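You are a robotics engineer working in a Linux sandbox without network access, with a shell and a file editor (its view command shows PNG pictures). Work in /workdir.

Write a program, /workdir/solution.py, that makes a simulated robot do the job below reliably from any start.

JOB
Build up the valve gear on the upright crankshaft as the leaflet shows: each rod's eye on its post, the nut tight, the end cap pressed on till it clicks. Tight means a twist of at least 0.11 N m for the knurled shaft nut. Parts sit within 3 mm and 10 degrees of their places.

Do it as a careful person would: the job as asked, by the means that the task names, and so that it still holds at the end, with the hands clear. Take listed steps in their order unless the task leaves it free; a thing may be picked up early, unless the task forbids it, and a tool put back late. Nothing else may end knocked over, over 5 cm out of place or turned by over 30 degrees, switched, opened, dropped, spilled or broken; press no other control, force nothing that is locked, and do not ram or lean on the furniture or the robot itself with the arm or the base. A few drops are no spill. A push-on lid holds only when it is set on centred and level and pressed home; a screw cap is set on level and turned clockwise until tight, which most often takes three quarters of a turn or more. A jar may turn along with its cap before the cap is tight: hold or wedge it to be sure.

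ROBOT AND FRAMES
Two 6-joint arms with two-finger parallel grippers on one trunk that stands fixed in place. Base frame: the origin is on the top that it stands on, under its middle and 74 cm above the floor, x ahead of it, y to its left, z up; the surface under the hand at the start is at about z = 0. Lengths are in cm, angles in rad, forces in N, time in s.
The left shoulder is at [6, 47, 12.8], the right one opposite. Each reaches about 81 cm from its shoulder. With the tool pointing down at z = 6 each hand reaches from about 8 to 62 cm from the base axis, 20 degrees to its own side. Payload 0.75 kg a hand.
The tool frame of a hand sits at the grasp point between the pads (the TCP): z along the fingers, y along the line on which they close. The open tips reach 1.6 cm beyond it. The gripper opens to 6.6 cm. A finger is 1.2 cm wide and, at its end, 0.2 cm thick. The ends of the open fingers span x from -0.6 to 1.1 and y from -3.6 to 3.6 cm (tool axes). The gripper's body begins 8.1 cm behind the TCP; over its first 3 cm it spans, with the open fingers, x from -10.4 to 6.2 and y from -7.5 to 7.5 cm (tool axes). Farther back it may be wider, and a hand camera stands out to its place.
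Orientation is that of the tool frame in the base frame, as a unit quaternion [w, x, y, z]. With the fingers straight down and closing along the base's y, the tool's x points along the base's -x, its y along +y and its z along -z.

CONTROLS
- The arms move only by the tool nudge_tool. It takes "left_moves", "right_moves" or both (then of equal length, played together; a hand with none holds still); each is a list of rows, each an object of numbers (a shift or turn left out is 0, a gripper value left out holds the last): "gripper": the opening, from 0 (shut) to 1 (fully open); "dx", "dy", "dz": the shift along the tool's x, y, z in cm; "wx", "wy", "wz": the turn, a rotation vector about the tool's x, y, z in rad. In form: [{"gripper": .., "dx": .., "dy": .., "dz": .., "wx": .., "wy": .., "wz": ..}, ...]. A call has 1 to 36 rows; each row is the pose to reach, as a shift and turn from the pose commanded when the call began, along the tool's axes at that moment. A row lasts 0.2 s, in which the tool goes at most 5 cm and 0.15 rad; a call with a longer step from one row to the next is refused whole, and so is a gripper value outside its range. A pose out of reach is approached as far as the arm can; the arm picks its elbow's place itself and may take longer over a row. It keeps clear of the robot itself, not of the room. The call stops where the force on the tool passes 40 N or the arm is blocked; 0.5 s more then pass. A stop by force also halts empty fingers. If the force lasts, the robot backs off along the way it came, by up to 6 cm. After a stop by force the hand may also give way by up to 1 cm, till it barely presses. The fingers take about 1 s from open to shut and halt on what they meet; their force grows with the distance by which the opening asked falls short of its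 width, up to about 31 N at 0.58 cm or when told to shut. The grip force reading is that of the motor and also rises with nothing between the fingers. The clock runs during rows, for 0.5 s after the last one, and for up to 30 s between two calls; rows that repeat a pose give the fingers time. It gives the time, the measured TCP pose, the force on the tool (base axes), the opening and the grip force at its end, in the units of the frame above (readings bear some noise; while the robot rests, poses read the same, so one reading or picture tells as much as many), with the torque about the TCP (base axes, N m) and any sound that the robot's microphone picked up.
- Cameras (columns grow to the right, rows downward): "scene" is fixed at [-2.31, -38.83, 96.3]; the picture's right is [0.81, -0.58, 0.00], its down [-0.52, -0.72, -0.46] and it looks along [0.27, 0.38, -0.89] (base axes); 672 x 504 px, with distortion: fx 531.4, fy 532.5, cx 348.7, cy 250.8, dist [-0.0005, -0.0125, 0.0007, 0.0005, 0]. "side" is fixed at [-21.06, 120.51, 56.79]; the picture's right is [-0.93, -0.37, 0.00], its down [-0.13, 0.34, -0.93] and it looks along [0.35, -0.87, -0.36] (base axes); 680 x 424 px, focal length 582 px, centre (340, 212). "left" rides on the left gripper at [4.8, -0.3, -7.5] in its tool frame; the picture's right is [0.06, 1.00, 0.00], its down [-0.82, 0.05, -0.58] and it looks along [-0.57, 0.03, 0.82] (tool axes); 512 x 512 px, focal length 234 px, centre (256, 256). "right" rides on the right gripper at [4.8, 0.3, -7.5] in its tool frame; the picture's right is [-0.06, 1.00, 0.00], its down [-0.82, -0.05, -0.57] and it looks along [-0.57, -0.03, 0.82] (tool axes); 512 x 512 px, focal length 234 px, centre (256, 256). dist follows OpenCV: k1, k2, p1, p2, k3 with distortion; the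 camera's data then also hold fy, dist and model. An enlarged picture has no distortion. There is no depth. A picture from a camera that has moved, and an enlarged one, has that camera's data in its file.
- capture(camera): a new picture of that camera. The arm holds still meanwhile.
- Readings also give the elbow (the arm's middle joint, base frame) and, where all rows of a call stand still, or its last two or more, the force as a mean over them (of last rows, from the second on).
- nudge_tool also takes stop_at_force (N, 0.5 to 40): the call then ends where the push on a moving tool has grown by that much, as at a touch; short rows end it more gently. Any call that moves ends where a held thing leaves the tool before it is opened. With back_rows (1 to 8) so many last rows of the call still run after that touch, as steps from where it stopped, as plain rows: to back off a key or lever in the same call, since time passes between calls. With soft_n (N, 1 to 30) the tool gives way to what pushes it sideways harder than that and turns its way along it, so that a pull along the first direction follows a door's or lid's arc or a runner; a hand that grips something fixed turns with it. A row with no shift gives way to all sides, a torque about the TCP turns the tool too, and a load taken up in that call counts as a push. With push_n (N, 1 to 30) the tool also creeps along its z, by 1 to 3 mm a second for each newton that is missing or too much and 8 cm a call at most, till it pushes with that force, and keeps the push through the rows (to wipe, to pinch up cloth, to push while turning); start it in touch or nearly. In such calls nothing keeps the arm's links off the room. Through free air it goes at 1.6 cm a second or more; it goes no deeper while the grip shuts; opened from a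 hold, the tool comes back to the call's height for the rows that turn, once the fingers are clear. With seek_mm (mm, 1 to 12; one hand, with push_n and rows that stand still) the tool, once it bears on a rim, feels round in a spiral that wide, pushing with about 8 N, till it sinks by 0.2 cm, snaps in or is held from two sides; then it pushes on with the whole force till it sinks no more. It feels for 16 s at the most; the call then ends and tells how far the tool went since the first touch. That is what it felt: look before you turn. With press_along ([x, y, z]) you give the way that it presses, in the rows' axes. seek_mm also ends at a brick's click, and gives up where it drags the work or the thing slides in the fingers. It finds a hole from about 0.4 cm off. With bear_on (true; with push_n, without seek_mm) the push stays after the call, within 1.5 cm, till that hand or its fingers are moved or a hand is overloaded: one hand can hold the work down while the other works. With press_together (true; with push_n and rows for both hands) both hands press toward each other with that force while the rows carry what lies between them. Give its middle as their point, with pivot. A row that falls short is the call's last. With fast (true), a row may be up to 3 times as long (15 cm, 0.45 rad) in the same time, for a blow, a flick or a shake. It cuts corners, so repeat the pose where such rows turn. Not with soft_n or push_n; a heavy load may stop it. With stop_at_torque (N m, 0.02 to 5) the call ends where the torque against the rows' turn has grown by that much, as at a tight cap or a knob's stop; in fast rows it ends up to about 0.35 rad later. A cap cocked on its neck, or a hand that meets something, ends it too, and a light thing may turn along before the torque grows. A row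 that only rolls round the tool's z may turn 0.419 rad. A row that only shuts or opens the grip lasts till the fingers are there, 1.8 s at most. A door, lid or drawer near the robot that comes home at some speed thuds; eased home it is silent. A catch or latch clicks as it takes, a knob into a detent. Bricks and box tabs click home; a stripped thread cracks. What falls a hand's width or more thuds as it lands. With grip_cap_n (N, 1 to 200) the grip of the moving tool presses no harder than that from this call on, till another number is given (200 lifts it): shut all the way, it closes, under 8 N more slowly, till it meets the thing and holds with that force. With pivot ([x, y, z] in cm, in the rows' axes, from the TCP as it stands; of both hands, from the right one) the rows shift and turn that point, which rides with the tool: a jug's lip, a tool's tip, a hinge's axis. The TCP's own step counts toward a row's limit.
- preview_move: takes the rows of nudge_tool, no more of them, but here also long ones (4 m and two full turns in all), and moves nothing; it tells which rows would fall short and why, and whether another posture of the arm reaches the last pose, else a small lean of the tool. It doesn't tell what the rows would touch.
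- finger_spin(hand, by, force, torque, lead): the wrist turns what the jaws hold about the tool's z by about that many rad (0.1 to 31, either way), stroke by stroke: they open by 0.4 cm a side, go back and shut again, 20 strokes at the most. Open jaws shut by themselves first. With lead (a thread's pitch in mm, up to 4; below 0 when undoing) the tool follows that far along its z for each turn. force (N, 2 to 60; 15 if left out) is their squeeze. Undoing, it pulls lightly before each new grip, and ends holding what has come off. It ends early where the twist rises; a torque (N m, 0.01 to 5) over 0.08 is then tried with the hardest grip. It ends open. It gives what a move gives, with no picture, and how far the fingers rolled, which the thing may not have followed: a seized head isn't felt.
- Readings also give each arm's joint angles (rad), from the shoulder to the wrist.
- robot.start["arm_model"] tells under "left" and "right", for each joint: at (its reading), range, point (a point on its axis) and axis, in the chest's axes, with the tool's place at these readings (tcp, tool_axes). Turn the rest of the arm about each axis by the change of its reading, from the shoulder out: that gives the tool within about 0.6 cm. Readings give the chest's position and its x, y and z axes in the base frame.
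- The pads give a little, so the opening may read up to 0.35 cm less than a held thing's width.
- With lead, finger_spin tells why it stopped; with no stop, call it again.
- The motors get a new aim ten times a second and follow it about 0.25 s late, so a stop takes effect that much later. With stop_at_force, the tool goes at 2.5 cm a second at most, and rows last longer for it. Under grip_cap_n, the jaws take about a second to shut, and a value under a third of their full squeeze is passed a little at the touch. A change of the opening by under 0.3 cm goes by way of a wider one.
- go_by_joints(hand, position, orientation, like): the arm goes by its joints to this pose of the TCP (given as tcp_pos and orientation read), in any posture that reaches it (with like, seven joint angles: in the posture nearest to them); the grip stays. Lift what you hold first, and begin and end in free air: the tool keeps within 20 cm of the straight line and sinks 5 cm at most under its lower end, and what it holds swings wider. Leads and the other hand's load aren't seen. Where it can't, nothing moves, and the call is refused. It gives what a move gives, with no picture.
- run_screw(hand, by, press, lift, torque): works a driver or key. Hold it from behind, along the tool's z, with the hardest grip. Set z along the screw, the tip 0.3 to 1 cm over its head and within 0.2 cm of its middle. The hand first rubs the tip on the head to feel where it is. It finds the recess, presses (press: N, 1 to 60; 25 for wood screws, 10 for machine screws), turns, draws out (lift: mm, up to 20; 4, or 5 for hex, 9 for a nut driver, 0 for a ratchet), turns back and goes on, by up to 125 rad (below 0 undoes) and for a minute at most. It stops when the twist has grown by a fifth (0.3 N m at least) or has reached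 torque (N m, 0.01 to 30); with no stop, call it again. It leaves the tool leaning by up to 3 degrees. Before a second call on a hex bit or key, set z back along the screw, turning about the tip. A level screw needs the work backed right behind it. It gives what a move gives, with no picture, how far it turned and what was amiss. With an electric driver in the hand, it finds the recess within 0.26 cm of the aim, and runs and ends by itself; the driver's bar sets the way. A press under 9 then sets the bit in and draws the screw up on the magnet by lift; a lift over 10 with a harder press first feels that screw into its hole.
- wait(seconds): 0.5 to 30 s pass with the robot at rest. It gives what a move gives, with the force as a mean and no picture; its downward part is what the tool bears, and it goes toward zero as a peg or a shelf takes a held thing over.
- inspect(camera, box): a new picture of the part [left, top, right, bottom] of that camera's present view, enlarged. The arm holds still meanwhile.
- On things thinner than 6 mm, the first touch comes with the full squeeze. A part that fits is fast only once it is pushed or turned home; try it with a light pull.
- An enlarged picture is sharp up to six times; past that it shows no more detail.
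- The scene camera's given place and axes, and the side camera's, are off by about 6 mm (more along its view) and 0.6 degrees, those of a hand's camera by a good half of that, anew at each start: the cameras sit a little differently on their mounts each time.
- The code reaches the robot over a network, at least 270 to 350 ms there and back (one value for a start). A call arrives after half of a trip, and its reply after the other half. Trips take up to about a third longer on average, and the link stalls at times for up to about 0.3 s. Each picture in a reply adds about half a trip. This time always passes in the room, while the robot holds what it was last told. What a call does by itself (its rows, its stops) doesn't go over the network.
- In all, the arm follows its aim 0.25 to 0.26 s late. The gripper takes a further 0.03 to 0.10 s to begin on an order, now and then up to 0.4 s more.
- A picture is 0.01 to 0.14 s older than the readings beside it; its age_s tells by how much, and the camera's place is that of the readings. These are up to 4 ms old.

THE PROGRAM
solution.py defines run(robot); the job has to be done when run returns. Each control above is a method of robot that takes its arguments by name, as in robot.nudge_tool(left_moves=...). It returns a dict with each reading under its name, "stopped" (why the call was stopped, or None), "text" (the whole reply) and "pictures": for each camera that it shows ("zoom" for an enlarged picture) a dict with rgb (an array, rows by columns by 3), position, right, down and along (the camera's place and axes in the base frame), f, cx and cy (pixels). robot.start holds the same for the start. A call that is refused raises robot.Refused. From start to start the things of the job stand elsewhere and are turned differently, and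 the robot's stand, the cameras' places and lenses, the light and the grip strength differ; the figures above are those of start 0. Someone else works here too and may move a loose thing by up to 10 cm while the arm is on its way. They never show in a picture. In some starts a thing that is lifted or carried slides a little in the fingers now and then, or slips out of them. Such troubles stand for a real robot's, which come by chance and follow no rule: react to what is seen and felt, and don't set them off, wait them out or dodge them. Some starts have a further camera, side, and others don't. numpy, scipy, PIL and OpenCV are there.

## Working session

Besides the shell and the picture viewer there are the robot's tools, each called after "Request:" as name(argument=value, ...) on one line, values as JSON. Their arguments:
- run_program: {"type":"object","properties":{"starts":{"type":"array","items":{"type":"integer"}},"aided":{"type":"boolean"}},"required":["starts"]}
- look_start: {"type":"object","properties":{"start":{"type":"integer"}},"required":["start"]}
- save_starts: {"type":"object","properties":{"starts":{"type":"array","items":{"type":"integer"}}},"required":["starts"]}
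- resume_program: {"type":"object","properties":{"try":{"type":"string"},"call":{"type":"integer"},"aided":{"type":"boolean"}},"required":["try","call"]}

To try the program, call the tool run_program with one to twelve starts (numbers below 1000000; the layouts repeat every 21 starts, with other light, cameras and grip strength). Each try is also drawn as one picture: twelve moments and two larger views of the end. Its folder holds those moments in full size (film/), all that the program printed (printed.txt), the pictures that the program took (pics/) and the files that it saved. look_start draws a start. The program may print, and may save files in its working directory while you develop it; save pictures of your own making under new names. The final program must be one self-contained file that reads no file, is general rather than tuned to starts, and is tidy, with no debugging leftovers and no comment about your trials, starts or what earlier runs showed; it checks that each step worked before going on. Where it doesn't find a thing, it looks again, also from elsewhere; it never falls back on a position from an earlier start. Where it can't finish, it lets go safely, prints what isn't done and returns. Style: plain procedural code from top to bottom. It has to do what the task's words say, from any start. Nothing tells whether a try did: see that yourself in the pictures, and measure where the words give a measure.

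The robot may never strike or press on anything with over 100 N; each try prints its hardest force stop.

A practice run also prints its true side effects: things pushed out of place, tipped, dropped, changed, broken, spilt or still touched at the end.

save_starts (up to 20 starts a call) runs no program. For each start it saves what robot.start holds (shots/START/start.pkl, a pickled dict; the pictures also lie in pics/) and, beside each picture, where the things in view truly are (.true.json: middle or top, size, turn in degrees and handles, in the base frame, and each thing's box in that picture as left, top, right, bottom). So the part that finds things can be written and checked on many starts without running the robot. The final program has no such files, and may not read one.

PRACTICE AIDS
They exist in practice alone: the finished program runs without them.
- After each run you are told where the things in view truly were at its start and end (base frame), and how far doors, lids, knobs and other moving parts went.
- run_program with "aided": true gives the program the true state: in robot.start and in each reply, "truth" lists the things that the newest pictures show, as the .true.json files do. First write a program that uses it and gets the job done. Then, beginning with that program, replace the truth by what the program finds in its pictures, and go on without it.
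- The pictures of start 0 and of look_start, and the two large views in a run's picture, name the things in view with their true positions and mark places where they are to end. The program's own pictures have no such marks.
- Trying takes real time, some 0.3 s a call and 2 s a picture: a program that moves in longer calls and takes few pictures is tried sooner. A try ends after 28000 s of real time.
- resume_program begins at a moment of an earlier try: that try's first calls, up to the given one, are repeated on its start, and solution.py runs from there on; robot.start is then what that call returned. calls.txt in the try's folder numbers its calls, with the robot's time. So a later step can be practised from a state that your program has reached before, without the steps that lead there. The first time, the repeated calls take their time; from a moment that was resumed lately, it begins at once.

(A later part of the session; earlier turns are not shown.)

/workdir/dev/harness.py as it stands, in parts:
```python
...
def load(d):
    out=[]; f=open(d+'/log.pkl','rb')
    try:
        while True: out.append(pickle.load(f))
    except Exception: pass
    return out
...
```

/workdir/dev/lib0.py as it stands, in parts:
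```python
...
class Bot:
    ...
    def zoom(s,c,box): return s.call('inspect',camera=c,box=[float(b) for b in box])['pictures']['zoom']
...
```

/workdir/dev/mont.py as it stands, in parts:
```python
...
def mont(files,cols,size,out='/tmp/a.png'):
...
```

```bash
cd /workdir; ls; ls dev runs; cat dev/lib0.py dev/harness.py dev/mont.py
```

```text
dev
pics
runs
shots
solution.py
start0
dev:
__pycache__
ba.py
harness.py
lib0.py
mont.py
vis.py

runs:
003_start1
004_start1
005_start1
006_start0
006_start1
006_start11
006_start6
007_start0
007_start10
007_start5
import numpy as np, cv2, pickle, time
from scipy.spatial.transform import Rotation as Rot
def q2R(q): return Rot.from_quat([q[1],q[2],q[3],q[0]]).as_matrix()
def R2q(R):
    q=Rot.from_matrix(R).as_quat(); return [float(q[3]),float(q[0]),float(q[1]),float(q[2])]
def rv(v): return Rot.from_rotvec(v).as_matrix()
def lg(R): return Rot.from_matrix(R).as_rotvec()
DOWN=np.diag([-1.,1,-1])
def down(yaw=0,pitch=0):
    # pitch>0: fingers point forward (away from the arm), camera on top
    return rv([0,0,yaw])@rv([0,-pitch,0])@DOWN
class Bot:
    def __init__(s,robot):
        s.r=robot; s.last=robot.start; s.cmd={}
        for h in('left','right'): s.cmd[h]=s.pose(h)
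        s.log=[]
    def pose(s,h): return np.array(s.last[h+'_tcp_pos'],float),q2R(s.last[h+'_orientation'])
    def call(s,name,**k):
        r=getattr(s.r,name)(**k)
        if 'left_tcp_pos' in r: s.last=r
        return r
    def move(s,h,p=None,R=None,grip=None,v=3.0,w=0.12,hold=0,**k):
        p0,R0=s.cmd[h]
        p=p0 if p is None else np.array(p,float); R=R0 if R is None else R
        d=R0.T@(p-p0); a=lg(R0.T@R)
        n=max(1,int(np.ceil(max(np.linalg.norm(d)/v,np.linalg.norm(a)/w))))
        if n+hold>36:
            s.move(h,(p+p0)/2,R0@rv(a/2),grip,v,w,**k); return s.move(h,p,R,grip,v,w,hold,**k)
        rows=[]
        for i in range(1,n+1+hold):
            t=min(1,i/n); row=dict(zip(('dx','dy','dz','wx','wy','wz'),map(float,np.r_[d*t,a*t])))
            if grip is not None: row['gripper']=grip
            rows.append(row)
        r=s.call('nudge_tool',**{h+'_moves':rows},**k)
        s.cmd[h]=(p,R)
        if r['stopped']:
            print('STOP',r['stopped']); s.cmd[h]=s.pose(h)
        return r
    def show(s,h,tag=''):
        p,R=s.pose(h); pc,Rc=s.cmd[h]
        print(tag,'t',s.last['time'],h,'p',p,'err',(p-pc).round(2),np.degrees(lg(R@Rc.T)).round(2),'F',s.last[h+'_ft_force'],'T',s.last[h+'_torque'],'w',s.last[h+'_grip_width'],s.last[h+'_grasp_force'],'q',s.last[h+'_joint angles'])
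    def cap(s,c): return s.call('capture',camera=c)['pictures'][c]
    def zoom(s,c,box): return s.call('inspect',camera=c,box=[float(b) for b in box])['pictures']['zoom']
def proj(pic,P):
    d=np.asarray(P,float)-pic['position']
    x,y,z=d@pic['right'],d@pic['down'],d@pic['along']
    return np.stack([pic['cx']+pic['f']*x/z,pic['cy']+pic.get('fy',pic['f'])*y/z],-1)
def campose(b,h):
    p,R=b.pose(h); s=1 if h=='left' else -1
    return dict(position=p+R@[4.8,-.3*s,-7.5],right=R@[.06*s,1,0],down=R@[-.82,.05*s,-.575],along=R@[-.57,.03*s,.82],f=234,cx=256,cy=256)
def zoom_at(b,h,P,half=43,cam=None):
    u=proj(cam or campose(b,h),P); u=np.clip(u,half,512-half if cam is None else 1000)
    return b.zoom(h,[u[0]-half,u[1]-half,u[0]+half,u[1]+half])

UP=np.hypot(30,6); BEND=np.arctan2(6,30); FORE=30.0; HAND=19.97
def side(h): return 1 if h=='left' else -1
def shoulder(h): return np.array([6,47.*side(h),12.8])
def Rz(a): return rv([0,0,a])
def Ry(a): return rv([0,a,0])
def fk(h,q):
    s=side(h); R=Rz(-s*q[0])@Ry(q[1]); e=shoulder(h)+R@[6,0,30]
    R=R@Ry(q[2]); w=e+R@[0,0,FORE]
    R=R@Rz(-s*q[3])@Ry(q[4])@Rz(-s*q[5])
    return w+R[:,2]*HAND,R,e,w
def ik(h,p,R):
    s=side(h); w=np.asarray(p)-R[:,2]*HAND-shoulder(h)
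    yaw=np.arctan2(w[1],w[0]); r=np.hypot(w[0],w[1]); d=np.hypot(r,w[2])
    c=(d*d-UP**2-FORE**2)/(2*UP*FORE)
    if abs(c)>1: return None
    k=np.arccos(c); a=np.arctan2(r,w[2])-np.arctan2(FORE*np.sin(k),UP+FORE*c)
    q1=a-BEND; q2=k+BEND
    M=(Rz(yaw)@Ry(q1+q2)).T@R
    q3=np.arctan2(M[1,2],M[0,2]); q4=np.arccos(np.clip(M[2,2],-1,1)); q5=np.arctan2(M[2,1],-M[2,0])
    return np.array([-s*yaw,q1,q2,-s*q3,q4,-s*q5])
def q6(r,h): return np.delete(np.array(r[h+'_joint angles']),2)

def goj(b,h,p,R):
    r=b.call('go_by_joints',hand=h,position=[float(x) for x in p],orientation=R2q(R)); b.cmd[h]=(np.array(p,float),R); return r
"""Development only: wraps the robot, logs every call to log.pkl, sends prints to out.txt."""
import sys, pickle, time, traceback, numpy as np
class Spy:
    def __init__(s,robot):
        s._r=robot; s.Refused=robot.Refused; s.start=robot.start; s.log=[]; s.n=0
        s._f=open('log.pkl','wb'); s._put('start',{},robot.start)
    def _put(s,name,k,r):
        d={a:b for a,b in r.items() if a!='pictures'}
        d['pictures']={c:{a:b for a,b in p.items() if a!='rgb'} for c,p in r.get('pictures',{}).items()}
        pickle.dump((s.n,name,k,d),s._f); s._f.flush(); s.n+=1
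    def __getattr__(s,name):
        f=getattr(s._r,name)
        def g(**k):
            r=f(**k); s._put(name,k,r); s.latest=r
            return r
        return g
class Stamp:
    def __init__(s,f,spy): s.f=f; s.spy=spy; s.nl=True
    def write(s,t):
        if s.nl and t.strip(): s.f.write(f'[{s.spy.n-1}] ')
        s.f.write(t); s.nl=t.endswith('\n'); s.f.flush()
    def flush(s): pass
def wrap(fn,robot):
    np.set_printoptions(precision=3,suppress=True,linewidth=200)
    spy=Spy(robot); so=sys.stdout; sys.stdout=Stamp(open('out.txt','w'),spy); t0=time.time(); c0=time.process_time()
    try: fn(spy)
    except BaseException: print(traceback.format_exc()); so.write('CRASH '+traceback.format_exc()[-300:])
    finally: sys.stdout=so
    print('wall %.0f cpu %.0f'%(time.time()-t0,time.process_time()-c0))
def load(d):
    out=[]; f=open(d+'/log.pkl','rb')
    try:
        while True: out.append(pickle.load(f))
    except Exception: pass
    return out
def pics(d,want=None):
    import cv2,os,glob
    fs=sorted([f for f in glob.glob(d+'/pics/*.png') if not os.path.basename(f).startswith('000_')],key=lambda f:int(os.path.basename(f).split('_')[0]))
    out=[]; last=None; i=0
    for n,name,k,r in load(d):
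        if 'left_tcp_pos' in r: last=r
        for c,p in r['pictures'].items():
            if n==0: f=f'{d}/pics/000_{c}.png'
            else:
                if i>=len(fs): break
                f=fs[i]; i+=1
            if want is not None and n not in want: continue
            if not os.path.exists(f): continue
            p=dict(p); p['rgb']=cv2.imread(f)[:,:,::-1].copy(); p['n']=n; p['cam']=k.get('camera',c); p['read']=last; p['truth']=r.get('truth'); p['zoom']=c=='zoom'; p['file']=f
            out.append(p)
    return out
import sys,cv2,glob,numpy as np,os
def mont(files,cols,size,out='/tmp/a.png'):
    ims=[]
    for f in files:
        im=cv2.imread(f) if isinstance(f,str) else f
        h,w=im.shape[:2]; k=size/max(h,w)
        im=cv2.resize(im,(int(w*k),int(h*k)),interpolation=cv2.INTER_AREA if k<1 else cv2.INTER_CUBIC)
        if isinstance(f,str): cv2.putText(im,os.path.basename(f)[:-4],(3,14),0,.45,(255,0,255),1)
        ims.append(im)
    H=max(i.shape[0] for i in ims); W=max(i.shape[1] for i in ims)
    ims=[cv2.copyMakeBorder(i,0,H-i.shape[0],0,W-i.shape[1],0) for i in ims]
    while len(ims)%cols: ims.append(np.zeros_like(ims[0]))
    cv2.imwrite(out,np.vstack([np.hstack(ims[i:i+cols]) for i in range(0,len(ims),cols)]))
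if __name__=='__main__':
    run,cols,size=sys.argv[1],int(sys.argv[2]),int(sys.argv[3])
    d=glob.glob(f'/workdir/runs/{int(run):03d}_*')[0]
    fs=[]
    for a in sys.argv[4:]:
        if '-' in a:
            lo,hi=map(int,a.split('-'))
        else: lo=hi=int(a)
        for i in range(lo,hi+1): fs+=sorted(glob.glob(f'{d}/pics/{i:03d}_*.png'))
    mont(fs,cols,size)
```

```bash
cd /workdir; cat dev/vis.py dev/ba.py
```

```text
import numpy as np, cv2
from scipy.spatial.transform import Rotation
def turn(v): return Rotation.from_rotvec(v).as_matrix()
def angles(R): return Rotation.from_matrix(R).as_rotvec()
def pose(p=(0,0,0),R=np.eye(3)):
    T=np.eye(4); T[:3,:3]=R; T[:3,3]=p; return T
inv=np.linalg.inv
def apply(T,P): return np.asarray(P,float)@T[:3,:3].T+T[:3,3]
def cam_pose(pic):
    u,_,v=np.linalg.svd(np.array([pic['right'],pic['down'],pic['along']],float).T)
    return pose(pic['position'],u@v)
def pixels(pic,C):
    z=np.maximum(C[...,2:],0.1)
    return C[...,:2]/z*[pic['f'],pic.get('fy',pic['f'])]+[pic['cx']-0.5,pic['cy']-0.5]
def tones(pic,blur=0.7):
    k=('tones',blur)
    if k not in pic:
        pic[k]=cv2.GaussianBlur(np.log(pic['rgb'].astype(np.float32)+25),(0,0),blur)
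    return pic[k]
# model: dict(solids=[(outline Nx2 convex ccw or (x,y,r), z0,z1, drawn)], lines=[polyline Nx3])
def ring(x,y,r,z,step,a0=0,a1=2*np.pi):
    n=max(12,int(r*(a1-a0)/step)); a=a0+(np.arange(n)+.5)/n*(a1-a0)
    return np.c_[x+r*np.cos(a),y+r*np.sin(a),np.full(n,z)],np.c_[-np.sin(a),np.cos(a),np.zeros(n)]
def line(a,b,step):
    a,b=np.array(a,float),np.array(b,float); L=np.linalg.norm(b-a); n=max(2,int(L/step))
    return a+np.outer((np.arange(n)+.5)/n,b-a),np.tile((b-a)/L,(n,1))
def hidden(P,eye,solids):
    out=np.zeros(len(P),bool); d=eye-P; dz=np.where(abs(d[:,2])<1e-6,1e-6,d[:,2])
    for shape,z0,z1 in solids:
        ta,tb=(z0+.01-P[:,2])/dz,(z1-.01-P[:,2])/dz
        lo,hi=np.maximum(np.minimum(ta,tb),0),np.minimum(np.maximum(ta,tb),1)
        if np.ndim(shape)==1:
            e=P[:,:2]-shape[:2]; t=np.clip(-(e*d[:,:2]).sum(1)/((d[:,:2]**2).sum(1)+1e-9),lo,hi)
            out|=(lo<hi)&(np.linalg.norm(e+t[:,None]*d[:,:2],axis=1)<shape[2]-.012)
        else:
            side=np.roll(shape,-1,0)-shape; n=np.c_[side[:,1],-side[:,0]]/np.linalg.norm(side,axis=1)[:,None]
            a=P[:,:2]@n.T-(shape*n).sum(1)+.012; b=d[:,:2]@n.T; t=-a/np.where(abs(b)<1e-9,1e-9,b)
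            out|=np.maximum(lo,np.where(b<0,t,0).max(1))<np.minimum(hi,np.where(b>=0,t,1).min(1))
    return out
def outline(shape,z0,z1,eye,step,which='tbs'):
    out=[]
    if np.ndim(shape)==1:
        x,y,r=shape; e=eye[:2]-[x,y]; D=max(np.linalg.norm(e),1e-6); a=np.arctan2(e[1],e[0]); h=np.arccos(min(r/D,1))
        if 't' in which: out.append(ring(x,y,r,z1,step) if eye[2]>z1 else ring(x,y,r,z1,step,a-h,a+h))
        if h>0.1 and 'b' in which: out.append(ring(x,y,r,z0,step,a-h,a+h))
        if h>0.1 and 's' in which:
            for b in (a-h,a+h): out.append(line([x+r*np.cos(b),y+r*np.sin(b),z0],[x+r*np.cos(b),y+r*np.sin(b),z1],step*2))
    else:
        side=np.roll(shape,-1,0)-shape; L=np.linalg.norm(side,axis=1); ends=np.cumsum(L)
        n=max(8,int(ends[-1]/step/1.5)); at=(np.arange(n)+.5)/n*ends[-1]; i=np.searchsorted(ends,at)
        Q=shape[i]+side[i]*(1-(ends[i]-at)/L[i])[:,None]; D=np.c_[side[i]/L[i,None],np.zeros(n)]
        front=side[:,1]*(eye[0]-shape[:,0])-side[:,0]*(eye[1]-shape[:,1])>0
        if 't' in which: out.append((np.c_[Q,np.full(n,z1)],D))
        if 'b' in which: out.append((np.c_[Q,np.full(n,z0)][front[i]],D[front[i]]))
        if 's' in which: out+=[line([*a,z0],[*a,z1],step*2) for a in shape[front!=np.roll(front,1)]]
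    return out
def edges(model,eye,step):
    parts=[e for shape,z0,z1,which in model['solids'] for e in outline(shape,z0,z1,eye,step,which)]
    for m in model.get('marks',[]): parts.append(ring(*m[:4],step,*m[4:]) if np.ndim(m[0])==0 else line(m[0],m[1],step))
    P,D=np.vstack([p for p,_ in parts]),np.vstack([d for _,d in parts])
    seen=~hidden(P,eye,[s[:3] for s in model['solids']])
    return P[seen],D[seen]
def profiles(pic,u,n,reach,blur=0.7):
    img=tones(pic,blur); s=np.arange(-reach-1,reach+1.01,0.5 if reach<=5 else 1.0); t=np.c_[-n[:,1],n[:,0]]
    v=0
    for k in (-1.5,0,1.5):
        g=(u[:,None]+s[None,:,None]*n[:,None]+k*blur/0.7*t[:,None]).astype(np.float32)
        v=v+cv2.remap(img,g[...,0],g[...,1],cv2.INTER_CUBIC,borderMode=cv2.BORDER_REPLICATE)/3
    g=np.linalg.norm(v[:,2:]-v[:,:-2],axis=2)/(s[2]-s[0])/np.sqrt(3); s=s[1:-1]
    a,b,c=g[:,:-2],g[:,1:-1],g[:,2:]
    peak=(b>a)&(b>=c); off=s[1:-1]+(s[1]-s[0])*0.5*(a-c)/np.minimum(a-2*b+c,-1e-9)*peak
    return off,b*peak
def match(pic,model,T,reach,step,mask=None,blur=0.7):
    P,D=edges(model,inv(T)[:3,3],step)
    C=apply(T,P); u=pixels(pic,C); t=pixels(pic,apply(T,P+0.01*D))-u; L=np.linalg.norm(t,axis=1)
    h,w=pic['rgb'].shape[:2]
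    ok=(u[:,0]>3)&(u[:,1]>3)&(u[:,0]<w-4)&(u[:,1]<h-4)&(L*C[:,2]/pic['f']>0.002)&(C[:,2]>1)
    if mask is not None: ok&=~mask(C)
    P,u,t=P[ok],u[ok],t[ok]/L[ok,None]; n=np.c_[-t[:,1],t[:,0]]
    if len(P)==0: return P,u,n,np.zeros((0,1)),np.zeros((0,1))
    off,g=profiles(pic,u,n,reach,blur)
    return P,u,n,off,g
def assign(off,g,r,sigma,g0=0.03):
    s=g*g/(g*g+g0*g0)*(0.3+g/(g.max(1,keepdims=True)+1e-9))/1.3
    k=s*np.exp(-0.5*((off-r[:,None])/sigma)**2); tot=k.sum(1)
    return (k*off).sum(1)/(tot+1e-12),tot/(tot+0.15)
def fit(pics,model,T,reach=8,step=0.1,prior=(3,3,3,.3,.3,.3),mask=None,end=0.8):
    """T: model in camera frame. prior: sd of shift (cm) and turn (rad) in the model's axes."""
    T0=T; sig=reach/1.5
    while True:
        R=int(np.ceil(max(3,sig*2.5))); blur=0.7 if sig<3 else 1.4
        M=[(p,)+match(p,model,T,R,step*(1 if sig<3 else 2),mask,blur) for p in pics]
        for _ in range(4):
            d0=inv(T0)@T; W=1/np.square(prior); H=np.diag(W); b=-W*np.r_[d0[:3,3],angles(d0[:3,:3])]; ws=[]
            for p,P,u,n,off,g in M:
                if not len(P): continue
                C=apply(T,P); r=((pixels(p,C)-u)*n).sum(1); o,w=assign(off,g*blur/0.7,r,sig)
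                a=np.c_[n,-(n*C[:,:2]).sum(1)/C[:,2]]*(p['f']/C[:,2:])@T[:3,:3]
                J=np.c_[a,np.cross(P,a)]; ws.append(w); k=w/(4*sig*sig)
                H=H+J.T@(J*k[:,None]); b=b+J.T@(k*(o-r))
            d=np.linalg.solve(H,b); T=T@pose(d[:3],turn(d[3:]))
        if sig<=end: break
        sig=max(end,sig/1.6)
    return T,(np.concatenate(ws).mean() if ws else 0),inv(H)
def draw(pic,model,T,step=0.1,mask=None,k=1,im=None,col=None):
    im=cv2.resize(pic['rgb'][:,:,::-1],None,fx=k,fy=k,interpolation=cv2.INTER_CUBIC).copy() if im is None else im
    P,u,n,off,g=match(pic,model,T,3,step,mask)
    if len(P):
        o,w=assign(off,g,np.zeros(len(P)),0.8)
        for a,ww in zip(u,w): cv2.circle(im,tuple((((a+.5)*k-.5)*16).astype(int)),12,col or ((0,255,0) if ww>.5 else (255,0,255)),-1,cv2.LINE_AA,4)
    return im
def box(x0,x1,y0,y1): return np.array([[x0,y0],[x1,y0],[x1,y1],[x0,y1]],float)
def disc(x,y,r): return np.array([x,y,r],float)

def dee(x,y,r,flat,way=np.pi):
    h=np.arccos(flat/r); a=way+np.linspace(h,2*np.pi-h,36)
    return np.c_[x+r*np.cos(a),y+r*np.sin(a)]
from vis import *
from scipy.spatial import cKDTree
def ba(groups,Ts,make,par,free,sigs,step=0.1,masks=None,prior=(3,3,3,.3,.3,.3),psd=0.5):
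    """groups: list of lists of pictures from one camera pose; Ts: model in camera."""
    par=dict(par); Ts=list(Ts); K=len(free)
    for sig in sigs:
        model=make(par); pert=[make({**par,k:par[k]+0.01}) for k in free]
        H=np.eye(K)/psd**2; b=np.zeros(K); keep=[]; allw=[]
        for gi,(pics,T) in enumerate(zip(groups,Ts)):
            eye=inv(T)[:3,3]; trees=[]
            P0,D0=edges(model,eye,step)
            for m in pert:
                parts=[e for sh,z0,z1,wh in m['solids'] for e in outline(sh,z0,z1,eye,step/3,wh)]+[ring(*q[:4],step/3,*q[4:]) if np.ndim(q[0])==0 else line(q[0],q[1],step/3) for q in m.get('marks',[])]
                trees.append((np.vstack([p for p,_ in parts]),np.vstack([d for _,d in parts])))
            parts=[e for sh,z0,z1,wh in model['solids'] for e in outline(sh,z0,z1,eye,step/3,wh)]+[ring(*q[:4],step/3,*q[4:]) if np.ndim(q[0])==0 else line(q[0],q[1],step/3) for q in model.get('marks',[])]
            trees.append((np.vstack([p for p,_ in parts]),np.vstack([d for _,d in parts])))
            t0=cKDTree(np.c_[P0])
            disp=[]
            for Q,DQ in trees:
                _,i=cKDTree(np.c_[Q,DQ*0.3]).query(np.c_[P0,D0*0.3]); e=Q[i]-P0; e-=DQ[i]*(e*DQ[i]).sum(1)[:,None]; disp.append(e)
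            disp=np.clip((np.array(disp[:-1])-disp[-1])/0.01,-3,3)
            A=np.diag(1/np.square(prior)); B=np.zeros((6,K)); a=np.zeros(6)
            for p in pics:
                P,u,n,off,g=match(p,model,T,int(max(3,sig*2.5)),step,masks[gi] if masks else None)
                if not len(P): continue
                idx=t0.query(P)[1]; C=apply(T,P); o,w=assign(off,g,np.zeros(len(P)),sig); allw.append(w)
                v=np.c_[n,-(n*C[:,:2]).sum(1)/C[:,2]]*(p['f']/C[:,2:])@T[:3,:3]
                J=np.c_[v,np.cross(P,v)]; Jp=np.einsum('knd,nd->nk',disp[:,idx],v); k=w/sig**2
                A+=J.T@(J*k[:,None]); B+=J.T@(Jp*k[:,None]); a+=J.T@(k*o); H+=Jp.T@(Jp*k[:,None]); b+=Jp.T@(k*o)
            Ai=inv(A); H-=B.T@Ai@B; b-=B.T@Ai@a; keep.append((Ai,B,a))
        d=np.linalg.solve(H,b)
        for k,x in zip(free,d): par[k]+=x
        for i,(Ai,B,a) in enumerate(keep):
            e=Ai@(a-B@d); Ts[i]=Ts[i]@pose(e[:3],turn(e[3:]))
    sd=np.sqrt(np.diag(inv(H)))
    print('score %.3f'%np.concatenate(allw).mean(),' '.join(f'{k}={par[k]:.3f}({s:.3f})' for k,s in zip(free,sd)))
    return par,Ts
def group(ps,cam):
    gs=[]
    for p in ps:
        if p['cam']!=cam: continue
        if gs and np.abs(gs[-1][0]['position']-p['position']).max()<0.05 and np.abs(gs[-1][0]['right']-p['right']).max()<0.005: gs[-1].append(p)
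        else: gs.append([p])
    return gs
```

```bash
cd /workdir; ls runs/005_start1/pics | grep png | tr '\n' ' '; ls pics | head -20; python3 -c "
import json
d=json.load(open('shots/0/pics/000_scene.true.json')) if __import__('os').path.exists('shots/0/pics/000_scene.true.json') else None
print(d)
"; ls shots/0 shots/0/pics; cat solution.py
```

```text
000_left.png 000_right.png 000_scene.png 000_side.png 007_zoom.png 009_zoom.png 017_zoom.png 019_zoom.png 027_zoom.png 029_zoom.png 037_zoom.png 039_zoom.png 047_zoom.png 049_zoom.png 057_zoom.png 059_zoom.png 067_zoom.png 069_zoom.png 077_zoom.png 079_zoom.png 087_zoom.png 089_zoom.png 097_zoom.png 099_zoom.png 107_zoom.png 109_zoom.png {'time_s': 0.0, 'things': [{'name': 'bronze bearing bush', 'centre': [20.5, 36.0, 0.6], 'size': [2.6, 2.6, 1.2], 'yaw': -38.0, 'tilt': 0, 'foot_top_z': [0.0, 1.2], 'box': [228, 146, 240, 157]}, {'name': 'bright eccentric sheave', 'centre': [44.0, 5.9, 0.6], 'size': [3.5, 3.5, 1.2], 'yaw': 143.0, 'tilt': 0, 'foot_top_z': [0.0, 1.2], 'box': [392, 186, 404, 201]}, {'name': 'bronze strap rod', 'centre': [56.6, 24.0, 0.5], 'size': [9.7, 4.8, 0.9], 'yaw': 31.0, 'tilt': 0, 'foot_top_z': [0.0, 0.9], 'box': [378, 98, 403, 130]}, {'name': 'black eccentric sheave', 'centre': [26.9, 26.6, 1.0], 'size': [3.5, 3.5, 1.2], 'yaw': -104.0, 'tilt': 0, 'foot_top_z': [0.4, 1.6], 'box': [273, 159, 289, 173]}, {'name': 'bronze strap rod', 'centre': [34.8, 42.4, 0.9], 'size': [9.7, 4.8, 0.9], 'yaw': -96.0, 'tilt': 0, 'foot_top_z': [0.4, 1.3], 'box': [257, 90, 285, 120]}, {'name': 'flanged steel collar', 'centre': [47.2, 15.3, 0.6], 'size': [4.0, 4.0, 1.1], 'yaw': 73.0, 'tilt': 0, 'foot_top_z': [0.0, 1.1], 'box': [376, 150, 394, 166]}, {'name': 'brass pump sheave', 'centre': [47.4, -31.8, 0.6], 'size': [3.5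, 3.5, 1.2], 'yaw': 73.0, 'tilt': 0, 'foot_top_z': [0.0, 1.2], 'box': [527, 312, 546, 329]}, {'name': 'green pump rod', 'centre': [42.0, 39.4, 0.9], 'size': [8.3, 4.8, 0.9], 'yaw': -90.0, 'tilt': 0, 'foot_top_z': [0.5, 1.4], 'box': [293, 88, 317, 112]}, {'name': 'flanged steel collar', 'centre': [13.4, -2.5, 0.6], 'size': [4.0, 4.0, 1.1], 'yaw': 62.0, 'tilt': 0, 'foot_top_z': [0.0, 1.1], 'box': [292, 291, 312, 311]}, {'name': 'solid flywheel', 'centre': [17.7, -25.8, 0.7], 'size': [5.7, 5.7, 1.4], 'yaw': -89.0, 'tilt': 0, 'foot_top_z': [0.0, 1.4], 'box': [378, 369, 410, 403]}, {'name': 'black drive coupling', 'centre': [49.0, -0.4, 0.5], 'size': [3.0, 3.0, 1.0], 'yaw': 126.0, 'tilt': 0, 'foot_top_z': [0.0, 1.0]}, {'name': 'knurled shaft nut', 'centre': [25.4, -10.0, 1.0], 'size': [2.3, 2.3, 1.2], 'yaw': -91.0, 'tilt': 0, 'foot_top_z': [0.4, 1.6], 'box': [370, 288, 382, 301]}, {'name': 'domed end cap', 'centre': [39.9, -17.4, 1.2], 'size': [1.6, 1.6, 1.6], 'yaw': -143.0, 'tilt': 0, 'foot_top_z': [0.4, 2.0]}, {'name': 'crankshaft stand', 'centre': [30.5, 9.5, 9.8], 'size': [19.0, 12.6, 19.7], 'yaw': -90.0, 'tilt': 0, 'foot_top_z': [0.0, 19.7], 'box': [290, 159, 390, 262]}, {'name': 'shallow grey tray', 'centre': [35.0, -16.5, 0.7], 'size': [24.0, 23.0, 1.3], 'yaw': -90.0, 'tilt': 0, 'foot_top_z': [0.0, 1.3], 'box': [351, 223, 522, 376]}, {'name': 'shallow red tray', 'centre': [35.0, 35.5, 0.7], 'size': [24.0, 23.0, 1.3], 'yaw': -90.0, 'tilt': 0, 'foot_top_z': [0.0, 1.4], 'box': [220, 79, 361, 184]}]}
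shots/0:
pics
start.pkl

shots/0/pics:
000_left.json
000_left.png
000_left.true.json
000_right.json
000_right.png
000_right.true.json
000_scene.json
000_scene.png
000_scene.true.json
000_side.json
000_side.png
000_side.true.json
import sys; sys.path.insert(0,'/workdir/dev')
from lib0 import *
import harness
def main(robot):
    b=Bot(robot)
    S=np.array([t for t in robot.start['truth'] if 'stand' in t['name']][0]['centre'])
    h='left' if S[1]>0 else 'right'; s=side(h); o='right' if h=='left' else 'left'
    b.move(o,[30,-s*32,27]); b.move(h,[28,S[1]+s*8,25])
    c=np.array([29,S[1],0.])
    goj(b,h,c+[0,s*5,25],down(-s*1.0))
    def shot(zs=()):
        b.cap(h)
        for z,hf in zs: zoom_at(b,h,c+[0,0,z],hf)
    for yaw in (-1.0,-1.57,-2.3,-3.1,-2.3,-1.57,-1.0,0,0.8,1.57,0,-1.0):
        b.move(h,c+[0,s*1,23.5],down(s*yaw),w=0.14); shot(((12,100),))
    for d in ([2,0,0],[0,0,0],[-2,0,0],[0,0,0],[0,2,0],[0,0,0],[0,-2,0],[0,0,0],[0,0,1.5],[0,0,0],[0,0,-5],[0,0,0]):
        b.move(h,c+[0,s*1,23.5]+d); zoom_at(b,h,c+[0,0,12],110)
    b.move(h,c+[0,s*6,25])
    for p,R in (([-8,6*s,22],down(-s*0.5,0.6)),([-3,12*s,20],down(-s*1.3,0.8)),([6,11*s,21],down(-s*1.9,0.6)),([-12,1*s,19],down(-s*0.1,0.5))):
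        b.move(h,c+[p[0],p[1],25],R); b.move(h,c+p); shot(((17,50),(9,60),(12,120))); b.move(h,c+[p[0],p[1],25])
def run(robot): harness.wrap(main,robot)
```

View /workdir/start0/pics/000_scene.png

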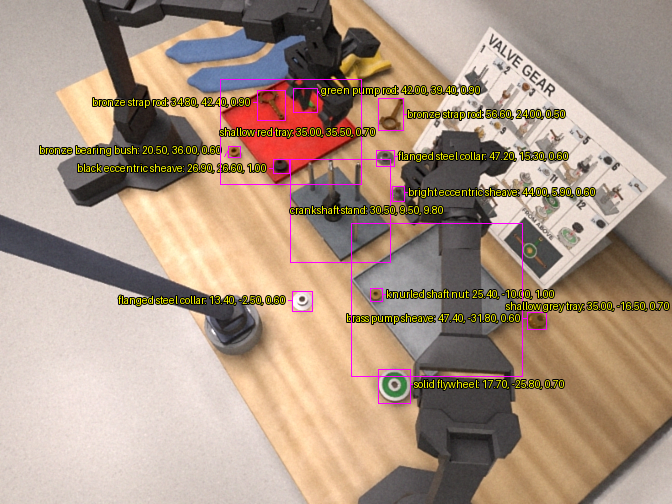

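```bash
cd /workdir; python3 - <<'E'
import sys,glob; sys.path.insert(0,'dev')
from mont import mont
fs=sorted(glob.glob('runs/005_start1/pics/*zoom.png'))
mont(fs,6,300)
E
ls runs/003_start1/pics runs/004_start1/pics | grep png | tr '\n' ' '
```

```text
000_left.png 000_right.png 000_scene.png 000_side.png 001_zoom.png 002_zoom.png 004_zoom.png 005_zoom.png 006_zoom.png 007_zoom.png 008_zoom.png 000_left.png 000_right.png 000_scene.png 000_side.png 003_zoom.png 005_zoom.png 006_zoom.png 007_zoom.png 008_zoom.png 009_zoom.png 012_left.png 013_zoom.png 014_zoom.png 015_zoom.png 017_left.png 018_zoom.png 019_zoom.png 020_zoom.png 023_left.png 024_zoom.png 025_zoom.png 026_zoom.png 029_left.png 030_zoom.png 031_zoom.png 032_zoom.png 
```

View /tmp/a.png

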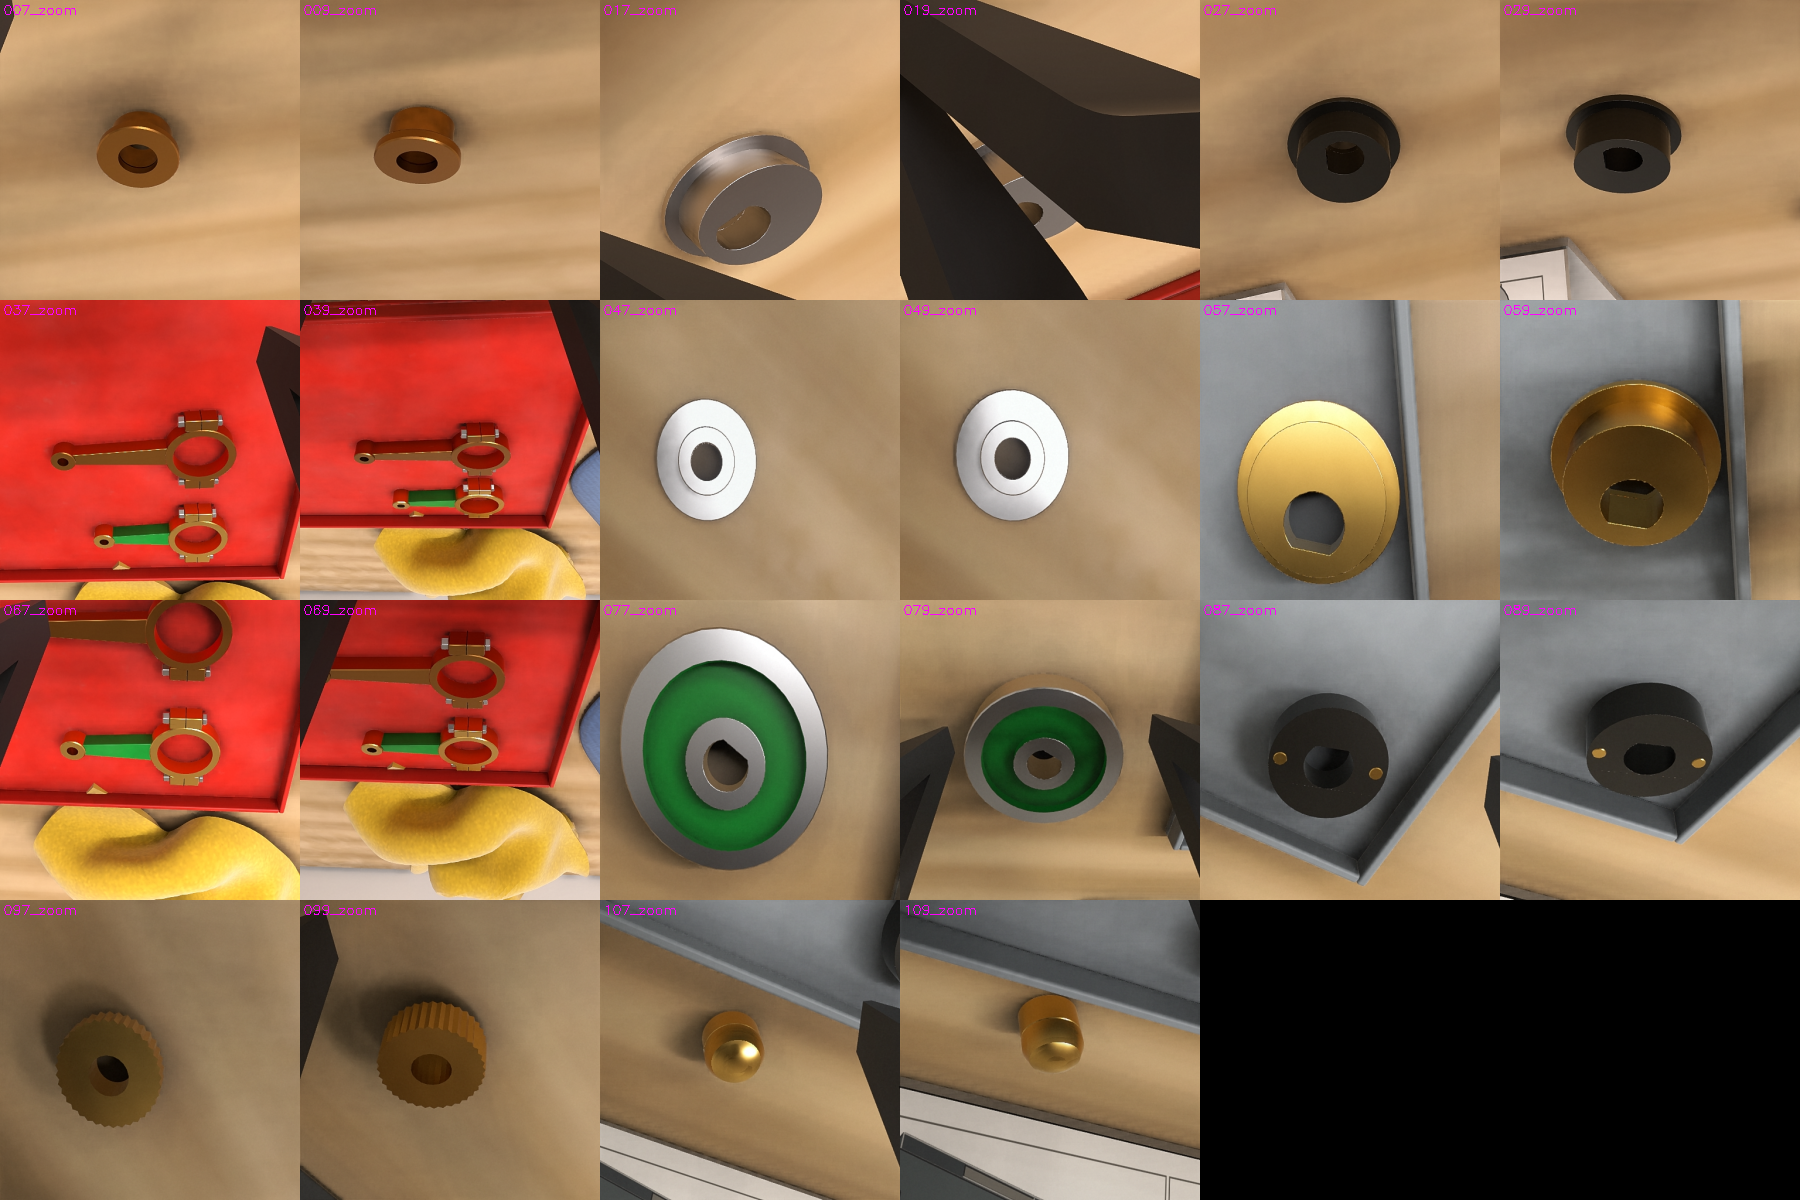

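```bash
cd /workdir; python3 - <<'E'
import sys,glob,cv2; sys.path.insert(0,'dev')
from mont import mont
fs=sorted(glob.glob('runs/004_start1/pics/00[3-9]_zoom.png'))
mont(fs,3,620)
E
```

```text
(no output)
```

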